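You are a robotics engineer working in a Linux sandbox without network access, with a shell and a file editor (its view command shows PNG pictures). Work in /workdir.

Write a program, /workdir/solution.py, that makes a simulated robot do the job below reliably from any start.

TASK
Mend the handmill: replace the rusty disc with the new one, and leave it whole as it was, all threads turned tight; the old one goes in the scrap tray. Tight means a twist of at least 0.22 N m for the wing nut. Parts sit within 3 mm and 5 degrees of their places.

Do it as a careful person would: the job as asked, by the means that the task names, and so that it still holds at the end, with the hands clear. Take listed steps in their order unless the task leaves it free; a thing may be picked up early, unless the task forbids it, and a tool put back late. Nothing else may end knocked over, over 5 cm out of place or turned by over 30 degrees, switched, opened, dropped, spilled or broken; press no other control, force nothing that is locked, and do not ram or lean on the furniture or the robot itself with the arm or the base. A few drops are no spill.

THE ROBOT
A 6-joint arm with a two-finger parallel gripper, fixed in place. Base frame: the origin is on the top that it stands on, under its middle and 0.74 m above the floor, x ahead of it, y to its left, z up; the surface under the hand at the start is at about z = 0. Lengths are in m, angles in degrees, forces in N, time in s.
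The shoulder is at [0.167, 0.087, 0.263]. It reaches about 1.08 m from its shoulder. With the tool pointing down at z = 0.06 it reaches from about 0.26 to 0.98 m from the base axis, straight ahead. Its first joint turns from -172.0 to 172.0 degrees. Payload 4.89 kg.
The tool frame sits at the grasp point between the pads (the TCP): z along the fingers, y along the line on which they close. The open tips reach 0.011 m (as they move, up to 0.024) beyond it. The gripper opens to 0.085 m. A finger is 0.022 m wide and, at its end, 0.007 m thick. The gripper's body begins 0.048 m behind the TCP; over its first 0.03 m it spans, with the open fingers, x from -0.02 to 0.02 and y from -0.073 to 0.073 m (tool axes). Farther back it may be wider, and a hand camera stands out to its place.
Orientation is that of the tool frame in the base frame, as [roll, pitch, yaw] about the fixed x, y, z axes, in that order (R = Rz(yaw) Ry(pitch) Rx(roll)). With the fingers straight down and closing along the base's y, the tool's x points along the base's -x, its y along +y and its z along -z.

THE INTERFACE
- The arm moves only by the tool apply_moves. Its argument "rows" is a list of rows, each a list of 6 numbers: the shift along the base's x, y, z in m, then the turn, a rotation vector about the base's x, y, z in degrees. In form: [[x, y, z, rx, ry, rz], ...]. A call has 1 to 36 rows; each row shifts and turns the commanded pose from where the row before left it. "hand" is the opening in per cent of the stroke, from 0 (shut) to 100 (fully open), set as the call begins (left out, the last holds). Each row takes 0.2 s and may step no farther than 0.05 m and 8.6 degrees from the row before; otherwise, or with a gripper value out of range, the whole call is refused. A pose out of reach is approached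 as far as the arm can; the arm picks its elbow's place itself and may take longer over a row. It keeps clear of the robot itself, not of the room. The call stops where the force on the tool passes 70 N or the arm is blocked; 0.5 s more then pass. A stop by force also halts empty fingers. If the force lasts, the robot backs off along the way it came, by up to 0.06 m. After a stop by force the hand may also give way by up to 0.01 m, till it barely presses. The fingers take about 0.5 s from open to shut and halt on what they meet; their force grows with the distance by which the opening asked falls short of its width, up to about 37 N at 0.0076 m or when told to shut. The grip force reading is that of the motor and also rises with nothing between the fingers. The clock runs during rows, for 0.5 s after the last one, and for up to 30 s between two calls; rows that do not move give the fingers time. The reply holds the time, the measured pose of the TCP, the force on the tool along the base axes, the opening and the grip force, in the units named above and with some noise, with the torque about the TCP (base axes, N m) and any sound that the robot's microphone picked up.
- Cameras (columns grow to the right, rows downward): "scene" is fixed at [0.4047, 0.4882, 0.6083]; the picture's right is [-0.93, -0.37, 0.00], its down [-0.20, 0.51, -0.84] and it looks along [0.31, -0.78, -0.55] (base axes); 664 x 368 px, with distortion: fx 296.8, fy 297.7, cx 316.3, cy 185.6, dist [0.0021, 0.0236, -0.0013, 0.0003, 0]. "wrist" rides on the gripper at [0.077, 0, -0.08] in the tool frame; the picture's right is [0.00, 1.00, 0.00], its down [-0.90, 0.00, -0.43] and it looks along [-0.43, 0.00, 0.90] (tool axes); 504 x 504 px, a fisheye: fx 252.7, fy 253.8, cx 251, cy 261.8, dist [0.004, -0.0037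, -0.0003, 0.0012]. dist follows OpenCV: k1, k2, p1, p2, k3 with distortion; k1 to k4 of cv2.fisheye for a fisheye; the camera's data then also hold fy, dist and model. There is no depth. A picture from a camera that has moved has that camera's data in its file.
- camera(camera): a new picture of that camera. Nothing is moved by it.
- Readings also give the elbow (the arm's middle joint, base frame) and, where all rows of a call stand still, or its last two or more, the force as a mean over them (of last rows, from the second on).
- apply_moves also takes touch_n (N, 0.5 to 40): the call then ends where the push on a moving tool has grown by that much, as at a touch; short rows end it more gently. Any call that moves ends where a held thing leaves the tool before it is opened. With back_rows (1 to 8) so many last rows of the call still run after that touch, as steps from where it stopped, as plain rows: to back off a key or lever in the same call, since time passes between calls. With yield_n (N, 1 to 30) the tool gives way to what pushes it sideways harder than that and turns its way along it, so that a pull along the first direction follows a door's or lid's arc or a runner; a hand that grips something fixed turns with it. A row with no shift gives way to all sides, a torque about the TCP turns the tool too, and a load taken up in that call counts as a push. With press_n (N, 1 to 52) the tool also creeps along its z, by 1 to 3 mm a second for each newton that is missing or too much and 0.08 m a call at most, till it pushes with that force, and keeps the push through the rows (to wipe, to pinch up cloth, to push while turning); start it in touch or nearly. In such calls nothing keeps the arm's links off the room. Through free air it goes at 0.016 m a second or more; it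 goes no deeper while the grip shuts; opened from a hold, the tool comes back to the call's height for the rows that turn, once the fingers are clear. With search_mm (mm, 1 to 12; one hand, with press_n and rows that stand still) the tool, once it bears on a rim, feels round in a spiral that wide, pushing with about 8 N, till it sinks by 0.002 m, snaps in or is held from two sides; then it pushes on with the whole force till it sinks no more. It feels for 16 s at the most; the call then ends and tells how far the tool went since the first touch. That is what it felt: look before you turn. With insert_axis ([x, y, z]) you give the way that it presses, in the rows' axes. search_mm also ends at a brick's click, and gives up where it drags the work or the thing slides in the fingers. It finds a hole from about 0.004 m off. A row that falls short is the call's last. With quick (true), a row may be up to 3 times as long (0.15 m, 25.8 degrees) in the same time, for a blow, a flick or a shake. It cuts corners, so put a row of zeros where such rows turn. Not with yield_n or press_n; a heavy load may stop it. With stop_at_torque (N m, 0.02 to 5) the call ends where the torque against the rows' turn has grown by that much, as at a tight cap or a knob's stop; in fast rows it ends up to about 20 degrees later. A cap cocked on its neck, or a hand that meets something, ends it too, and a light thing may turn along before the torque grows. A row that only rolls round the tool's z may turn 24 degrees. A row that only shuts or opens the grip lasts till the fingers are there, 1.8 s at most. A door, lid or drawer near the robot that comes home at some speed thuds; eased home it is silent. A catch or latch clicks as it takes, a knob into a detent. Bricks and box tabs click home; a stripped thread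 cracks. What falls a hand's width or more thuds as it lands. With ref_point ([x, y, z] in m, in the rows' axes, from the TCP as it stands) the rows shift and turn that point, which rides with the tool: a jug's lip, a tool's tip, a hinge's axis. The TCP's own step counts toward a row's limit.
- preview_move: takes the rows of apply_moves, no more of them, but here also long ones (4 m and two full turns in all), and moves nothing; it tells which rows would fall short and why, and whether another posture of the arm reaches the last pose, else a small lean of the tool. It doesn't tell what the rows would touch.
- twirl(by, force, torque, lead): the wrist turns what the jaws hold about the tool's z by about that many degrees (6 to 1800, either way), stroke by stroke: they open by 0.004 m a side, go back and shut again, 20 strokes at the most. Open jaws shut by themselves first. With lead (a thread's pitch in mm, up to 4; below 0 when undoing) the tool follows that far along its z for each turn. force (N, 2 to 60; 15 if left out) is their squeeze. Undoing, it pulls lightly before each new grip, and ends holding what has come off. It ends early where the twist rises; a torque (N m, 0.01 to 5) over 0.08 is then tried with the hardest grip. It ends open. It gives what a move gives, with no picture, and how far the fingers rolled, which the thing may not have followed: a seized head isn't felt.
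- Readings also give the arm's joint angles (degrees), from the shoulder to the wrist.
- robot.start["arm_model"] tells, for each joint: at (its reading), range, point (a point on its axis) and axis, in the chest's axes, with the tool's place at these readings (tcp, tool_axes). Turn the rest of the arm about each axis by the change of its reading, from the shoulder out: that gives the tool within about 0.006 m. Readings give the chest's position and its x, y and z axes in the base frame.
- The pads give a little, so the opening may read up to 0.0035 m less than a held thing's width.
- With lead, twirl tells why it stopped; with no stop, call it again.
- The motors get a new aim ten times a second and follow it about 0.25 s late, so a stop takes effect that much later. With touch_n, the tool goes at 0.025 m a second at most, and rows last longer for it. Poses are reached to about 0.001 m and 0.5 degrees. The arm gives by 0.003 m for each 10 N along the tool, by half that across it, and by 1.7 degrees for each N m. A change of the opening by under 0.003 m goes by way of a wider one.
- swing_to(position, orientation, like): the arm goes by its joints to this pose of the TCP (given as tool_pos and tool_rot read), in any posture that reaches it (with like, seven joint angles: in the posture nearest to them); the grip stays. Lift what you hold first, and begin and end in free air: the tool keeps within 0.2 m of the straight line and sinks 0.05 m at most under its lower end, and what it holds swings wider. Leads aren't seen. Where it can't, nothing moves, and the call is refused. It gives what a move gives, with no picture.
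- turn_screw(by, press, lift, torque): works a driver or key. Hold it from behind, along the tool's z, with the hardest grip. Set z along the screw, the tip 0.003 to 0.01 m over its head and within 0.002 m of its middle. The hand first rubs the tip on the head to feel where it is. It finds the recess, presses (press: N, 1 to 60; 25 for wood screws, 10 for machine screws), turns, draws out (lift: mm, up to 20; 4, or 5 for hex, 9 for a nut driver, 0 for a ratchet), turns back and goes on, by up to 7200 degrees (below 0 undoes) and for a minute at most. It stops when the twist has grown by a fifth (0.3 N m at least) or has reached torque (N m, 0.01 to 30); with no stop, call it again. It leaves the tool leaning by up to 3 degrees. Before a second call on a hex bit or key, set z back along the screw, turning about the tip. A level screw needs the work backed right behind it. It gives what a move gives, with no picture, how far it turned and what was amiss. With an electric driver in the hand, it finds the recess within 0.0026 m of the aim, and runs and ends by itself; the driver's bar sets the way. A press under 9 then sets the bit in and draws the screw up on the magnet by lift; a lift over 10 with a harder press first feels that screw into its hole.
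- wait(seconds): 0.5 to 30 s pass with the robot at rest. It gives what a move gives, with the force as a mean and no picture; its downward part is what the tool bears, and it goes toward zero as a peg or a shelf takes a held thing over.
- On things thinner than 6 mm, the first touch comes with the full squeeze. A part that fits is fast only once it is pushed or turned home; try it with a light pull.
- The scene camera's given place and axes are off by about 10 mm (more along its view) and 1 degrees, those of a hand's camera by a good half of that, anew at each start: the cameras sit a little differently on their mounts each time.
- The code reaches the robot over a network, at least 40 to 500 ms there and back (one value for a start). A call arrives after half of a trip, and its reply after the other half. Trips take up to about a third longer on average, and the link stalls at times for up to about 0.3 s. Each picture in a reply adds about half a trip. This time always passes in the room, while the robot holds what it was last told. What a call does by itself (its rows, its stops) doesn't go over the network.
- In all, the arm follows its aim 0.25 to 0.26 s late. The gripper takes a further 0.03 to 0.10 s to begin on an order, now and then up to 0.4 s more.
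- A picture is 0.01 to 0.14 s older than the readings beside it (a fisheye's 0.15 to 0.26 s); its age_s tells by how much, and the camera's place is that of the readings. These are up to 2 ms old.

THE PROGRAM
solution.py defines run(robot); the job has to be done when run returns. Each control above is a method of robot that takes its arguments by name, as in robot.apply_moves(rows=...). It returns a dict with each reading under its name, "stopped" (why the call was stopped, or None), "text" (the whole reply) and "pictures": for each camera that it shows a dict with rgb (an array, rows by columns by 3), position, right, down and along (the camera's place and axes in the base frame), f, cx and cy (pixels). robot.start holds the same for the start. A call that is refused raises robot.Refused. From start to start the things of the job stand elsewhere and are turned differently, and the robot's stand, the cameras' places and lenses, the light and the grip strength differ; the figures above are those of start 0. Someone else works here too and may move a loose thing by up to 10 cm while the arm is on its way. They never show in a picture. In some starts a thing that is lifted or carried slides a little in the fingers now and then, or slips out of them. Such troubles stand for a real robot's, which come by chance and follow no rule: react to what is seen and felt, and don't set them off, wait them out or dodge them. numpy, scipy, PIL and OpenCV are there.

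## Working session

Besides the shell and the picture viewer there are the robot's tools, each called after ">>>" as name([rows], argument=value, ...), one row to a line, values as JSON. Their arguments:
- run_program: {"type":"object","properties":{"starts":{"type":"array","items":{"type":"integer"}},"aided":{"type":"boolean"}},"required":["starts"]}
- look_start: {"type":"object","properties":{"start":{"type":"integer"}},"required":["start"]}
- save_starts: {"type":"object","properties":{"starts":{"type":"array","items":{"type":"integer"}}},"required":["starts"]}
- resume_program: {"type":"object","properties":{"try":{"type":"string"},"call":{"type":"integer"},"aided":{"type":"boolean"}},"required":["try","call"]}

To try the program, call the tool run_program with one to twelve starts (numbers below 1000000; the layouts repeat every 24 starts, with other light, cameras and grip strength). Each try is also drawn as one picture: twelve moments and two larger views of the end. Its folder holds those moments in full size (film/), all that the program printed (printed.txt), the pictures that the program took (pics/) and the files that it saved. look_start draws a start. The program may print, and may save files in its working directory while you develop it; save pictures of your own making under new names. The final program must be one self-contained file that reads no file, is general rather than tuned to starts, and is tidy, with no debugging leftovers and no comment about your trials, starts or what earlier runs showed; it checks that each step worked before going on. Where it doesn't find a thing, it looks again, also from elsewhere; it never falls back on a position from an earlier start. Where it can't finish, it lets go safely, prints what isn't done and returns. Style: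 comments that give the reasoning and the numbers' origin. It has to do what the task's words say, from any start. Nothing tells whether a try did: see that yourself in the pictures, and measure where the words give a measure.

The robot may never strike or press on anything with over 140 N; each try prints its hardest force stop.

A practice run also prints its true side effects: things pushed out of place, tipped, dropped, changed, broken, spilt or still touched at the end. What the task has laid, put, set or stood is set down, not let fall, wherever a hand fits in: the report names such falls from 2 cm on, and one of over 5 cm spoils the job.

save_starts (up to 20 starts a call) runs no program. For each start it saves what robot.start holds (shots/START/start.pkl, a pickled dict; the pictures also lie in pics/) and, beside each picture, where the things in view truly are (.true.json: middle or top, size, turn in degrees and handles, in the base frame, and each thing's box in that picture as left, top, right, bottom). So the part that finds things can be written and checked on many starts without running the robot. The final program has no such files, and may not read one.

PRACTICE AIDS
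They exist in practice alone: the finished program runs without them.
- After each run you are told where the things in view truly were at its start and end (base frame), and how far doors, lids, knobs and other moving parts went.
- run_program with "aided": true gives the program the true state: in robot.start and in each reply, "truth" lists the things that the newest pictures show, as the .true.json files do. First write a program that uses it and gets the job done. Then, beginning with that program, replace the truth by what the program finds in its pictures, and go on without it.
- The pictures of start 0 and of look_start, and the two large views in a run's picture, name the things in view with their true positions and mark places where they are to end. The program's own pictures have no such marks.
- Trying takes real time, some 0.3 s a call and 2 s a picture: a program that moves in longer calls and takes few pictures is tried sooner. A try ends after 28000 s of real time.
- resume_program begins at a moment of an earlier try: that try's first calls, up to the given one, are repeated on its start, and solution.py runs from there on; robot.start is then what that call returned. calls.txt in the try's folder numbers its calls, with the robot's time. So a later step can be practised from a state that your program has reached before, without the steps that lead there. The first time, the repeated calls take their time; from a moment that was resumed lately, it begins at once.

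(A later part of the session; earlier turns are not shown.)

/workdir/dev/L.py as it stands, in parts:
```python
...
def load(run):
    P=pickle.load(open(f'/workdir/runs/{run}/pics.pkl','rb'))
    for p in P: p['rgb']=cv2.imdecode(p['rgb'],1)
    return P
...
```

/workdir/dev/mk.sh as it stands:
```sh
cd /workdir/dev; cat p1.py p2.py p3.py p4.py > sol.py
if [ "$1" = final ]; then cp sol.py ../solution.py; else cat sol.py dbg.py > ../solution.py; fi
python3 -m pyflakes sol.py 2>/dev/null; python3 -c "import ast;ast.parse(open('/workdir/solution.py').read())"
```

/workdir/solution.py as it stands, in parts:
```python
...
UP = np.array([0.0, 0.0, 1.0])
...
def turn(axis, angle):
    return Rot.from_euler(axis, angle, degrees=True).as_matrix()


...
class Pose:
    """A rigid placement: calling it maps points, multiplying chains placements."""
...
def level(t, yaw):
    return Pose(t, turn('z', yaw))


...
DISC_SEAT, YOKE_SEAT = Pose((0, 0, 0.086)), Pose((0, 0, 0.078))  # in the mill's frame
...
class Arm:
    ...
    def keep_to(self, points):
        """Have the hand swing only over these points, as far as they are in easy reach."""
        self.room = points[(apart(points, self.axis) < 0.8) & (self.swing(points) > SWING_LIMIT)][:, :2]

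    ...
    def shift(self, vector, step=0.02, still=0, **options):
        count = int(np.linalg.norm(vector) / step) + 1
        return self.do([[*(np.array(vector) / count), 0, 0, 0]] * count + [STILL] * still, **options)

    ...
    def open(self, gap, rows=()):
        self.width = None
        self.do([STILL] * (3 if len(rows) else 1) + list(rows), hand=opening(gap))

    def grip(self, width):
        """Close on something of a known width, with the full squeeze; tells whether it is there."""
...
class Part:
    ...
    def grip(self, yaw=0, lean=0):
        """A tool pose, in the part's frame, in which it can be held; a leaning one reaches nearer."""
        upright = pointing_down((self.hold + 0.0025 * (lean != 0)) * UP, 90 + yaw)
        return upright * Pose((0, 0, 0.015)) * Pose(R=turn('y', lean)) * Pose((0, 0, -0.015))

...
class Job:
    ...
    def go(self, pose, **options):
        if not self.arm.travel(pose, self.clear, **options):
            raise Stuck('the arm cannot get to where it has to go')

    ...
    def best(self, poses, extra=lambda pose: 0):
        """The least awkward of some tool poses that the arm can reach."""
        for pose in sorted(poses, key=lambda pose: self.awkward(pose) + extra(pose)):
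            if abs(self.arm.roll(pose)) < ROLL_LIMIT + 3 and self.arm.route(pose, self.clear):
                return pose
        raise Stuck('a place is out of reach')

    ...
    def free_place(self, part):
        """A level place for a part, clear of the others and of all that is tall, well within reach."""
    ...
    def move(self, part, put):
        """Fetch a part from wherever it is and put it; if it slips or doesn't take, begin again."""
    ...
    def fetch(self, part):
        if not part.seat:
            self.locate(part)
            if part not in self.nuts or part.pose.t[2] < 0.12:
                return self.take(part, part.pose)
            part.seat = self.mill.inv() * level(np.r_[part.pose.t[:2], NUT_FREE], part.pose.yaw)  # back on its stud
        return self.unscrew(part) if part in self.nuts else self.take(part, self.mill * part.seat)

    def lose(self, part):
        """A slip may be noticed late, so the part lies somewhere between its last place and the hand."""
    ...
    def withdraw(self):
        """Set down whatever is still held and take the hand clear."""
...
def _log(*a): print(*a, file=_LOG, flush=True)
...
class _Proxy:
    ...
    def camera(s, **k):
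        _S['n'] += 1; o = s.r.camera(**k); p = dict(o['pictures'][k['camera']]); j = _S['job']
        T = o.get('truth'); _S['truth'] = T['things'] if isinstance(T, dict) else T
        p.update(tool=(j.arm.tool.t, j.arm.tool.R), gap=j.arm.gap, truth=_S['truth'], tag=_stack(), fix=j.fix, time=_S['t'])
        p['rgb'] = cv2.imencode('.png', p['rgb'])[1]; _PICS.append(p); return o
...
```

```bash
cd /workdir/dev; cat > res.py <<'E'

_CASES = {
 130: dict(mill=(.3674,-.2826,-158.5), tray=(.117,-.284,15), new=(.67,-.317,.01), nuts=[(.618,-.204,.01),(.515,-.297,0)], work='nut1'),
 131: dict(mill=(.4126,.201,26.3), tray=(.674,.231,17), new=(.072,.412,.01), nuts=[(.604,.048,0),(.70,.066,0)], work='nut1'),
 135: dict(mill=(.3425,-.073,-134.6), tray=(.21,-.269,25), new=None, nuts=[(.619,.151,.01),(.585,.242,.01)], yoke=(.364,-.067,0), work='yoke'),
 122: dict(mill=(.1718,.4866,44.7), tray=(.332,.689,18), new=None, nuts=[None,(.221,.5268,0)], work='nut1'),
}
_CASE = 130; _LOOPS = 3
def _resumed(robot):
    c = _CASES[_CASE]; robot.start = {**robot.start, 'arm_model': {'point': [[0.06, 0, 0]]}}
    j = Job(robot); vars(j).update(_pk.load(open(f'/workdir/runs/026_start{_CASE}/maps.pkl', 'rb')))
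    j.arm.keep_to(j.map[j.clearance > 0.13])
    j.mill = level((*c['mill'][:2], 0), c['mill'][2]); j.tray = level((*c['tray'][:2], 0), c['tray'][2])
    if c['new']: j.new.pose = Pose(c['new'])
    else: j.new.seat = DISC_SEAT; j.old.seat = None; j.old.pose = j.tray
    for p, t in (*zip(j.nuts, c['nuts']), (j.yoke, c.get('yoke'))):
        if t: p.seat = None; p.pose = Pose(t)
    part = j.yoke if c['work'] == 'yoke' else j.nuts[1]; rng = np.random.default_rng(_SEED + _CASE)
    for k in range(_LOOPS + 1):
        try: j.move(part, j.park)
        except Stuck as e: print('stuck', e); break
        o = robot.r.camera(camera='scene'); _S['n'] += 1; T = o['truth']
        print(_S['t'], [(t['centre'], t['yaw'], t['tilt']) for t in (T['things'] if isinstance(T, dict) else T) if part.name in t['name'] and 'centre' in t])
        if k == _LOOPS or not j.fetch(part): break
        place = j.free_place(part) + np.r_[rng.uniform(-0.03, 0.03, 2), 0.015]
        g = j.best([level(place, rng.uniform(0, 360)) * part.grip(0, 0) * Pose(R=turn('y', 55)) for _ in range(4)])
        j.go(g); j.arm.open(part.width + 0.02); j.arm.shift(0.05 * UP); j.lose(part); part.leads = ()
        _log('TOPPLED ON PURPOSE')
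    j.withdraw()
_run = _resumed
E
cat > res.sh <<'E'
sh /workdir/dev/mk.sh; cd /workdir; sed "s/^_CASE = 130; _LOOPS = 3/_CASE = $1; _LOOPS = $2; _SEED = ${3:-0}/" dev/res.py >> solution.py
E
sh res.sh 130 2
```

```text
(no output)
```

>>> resume_program(try="026_start130", call=190, aided=true)

```text
start 130: the program ran to its end; ended at 469 s after 107 calls; force stops 0; side effects: none; picture: runs/027_start130/film.png
truly, at the start (base frame, m): handmill body middle [0.371, -0.293, 0.07], turned -158.0 degrees; new disc middle [0.67, -0.317, 0.023], turned 24.0 degrees; mill yoke middle [0.368, -0.283, 0.117], turned -158.0 degrees; wing nut middle [0.427, -0.26, 0.14], turned -158.0 degrees; wing nut middle [0.308, -0.307, 0.14], turned -158.0 degrees; rusty disc middle [0.368, -0.283, 0.099], turned -158.0 degrees; scrap tray top [0.117, -0.284, 0.004], turned -165.0 degrees; mill leaflet middle [0.089, -0.579, 0.133], turned 180.0 degrees; scrap tray middle [0.117, -0.284, 0.014], turned -165.0 degrees
truly, at the end (base frame, m): handmill body middle [0.371, -0.291, 0.07], turned -159.0 degrees; new disc middle [0.67, -0.317, 0.023], turned 24.0 degrees; mill yoke middle [0.367, -0.282, 0.117], turned -159.0 degrees; wing nut middle [0.618, -0.205, 0.022], turned -136.0 degrees; wing nut middle [0.714, -0.204, 0.022], turned 151.0 degrees; rusty disc middle [0.367, -0.281, 0.099], turned -159.0 degrees; scrap tray top [0.117, -0.284, 0.004], turned -165.0 degrees; mill parts board middle [0.727, -0.252, 0.005], turned -155.0 degrees
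383.0 [([0.618, -0.205, 0.022], -136.0, 0), ([0.712, -0.198, 0.022], 40.0, 0)]
stuck the arm cannot get to where it has to go
t 468.5 calls 107
```

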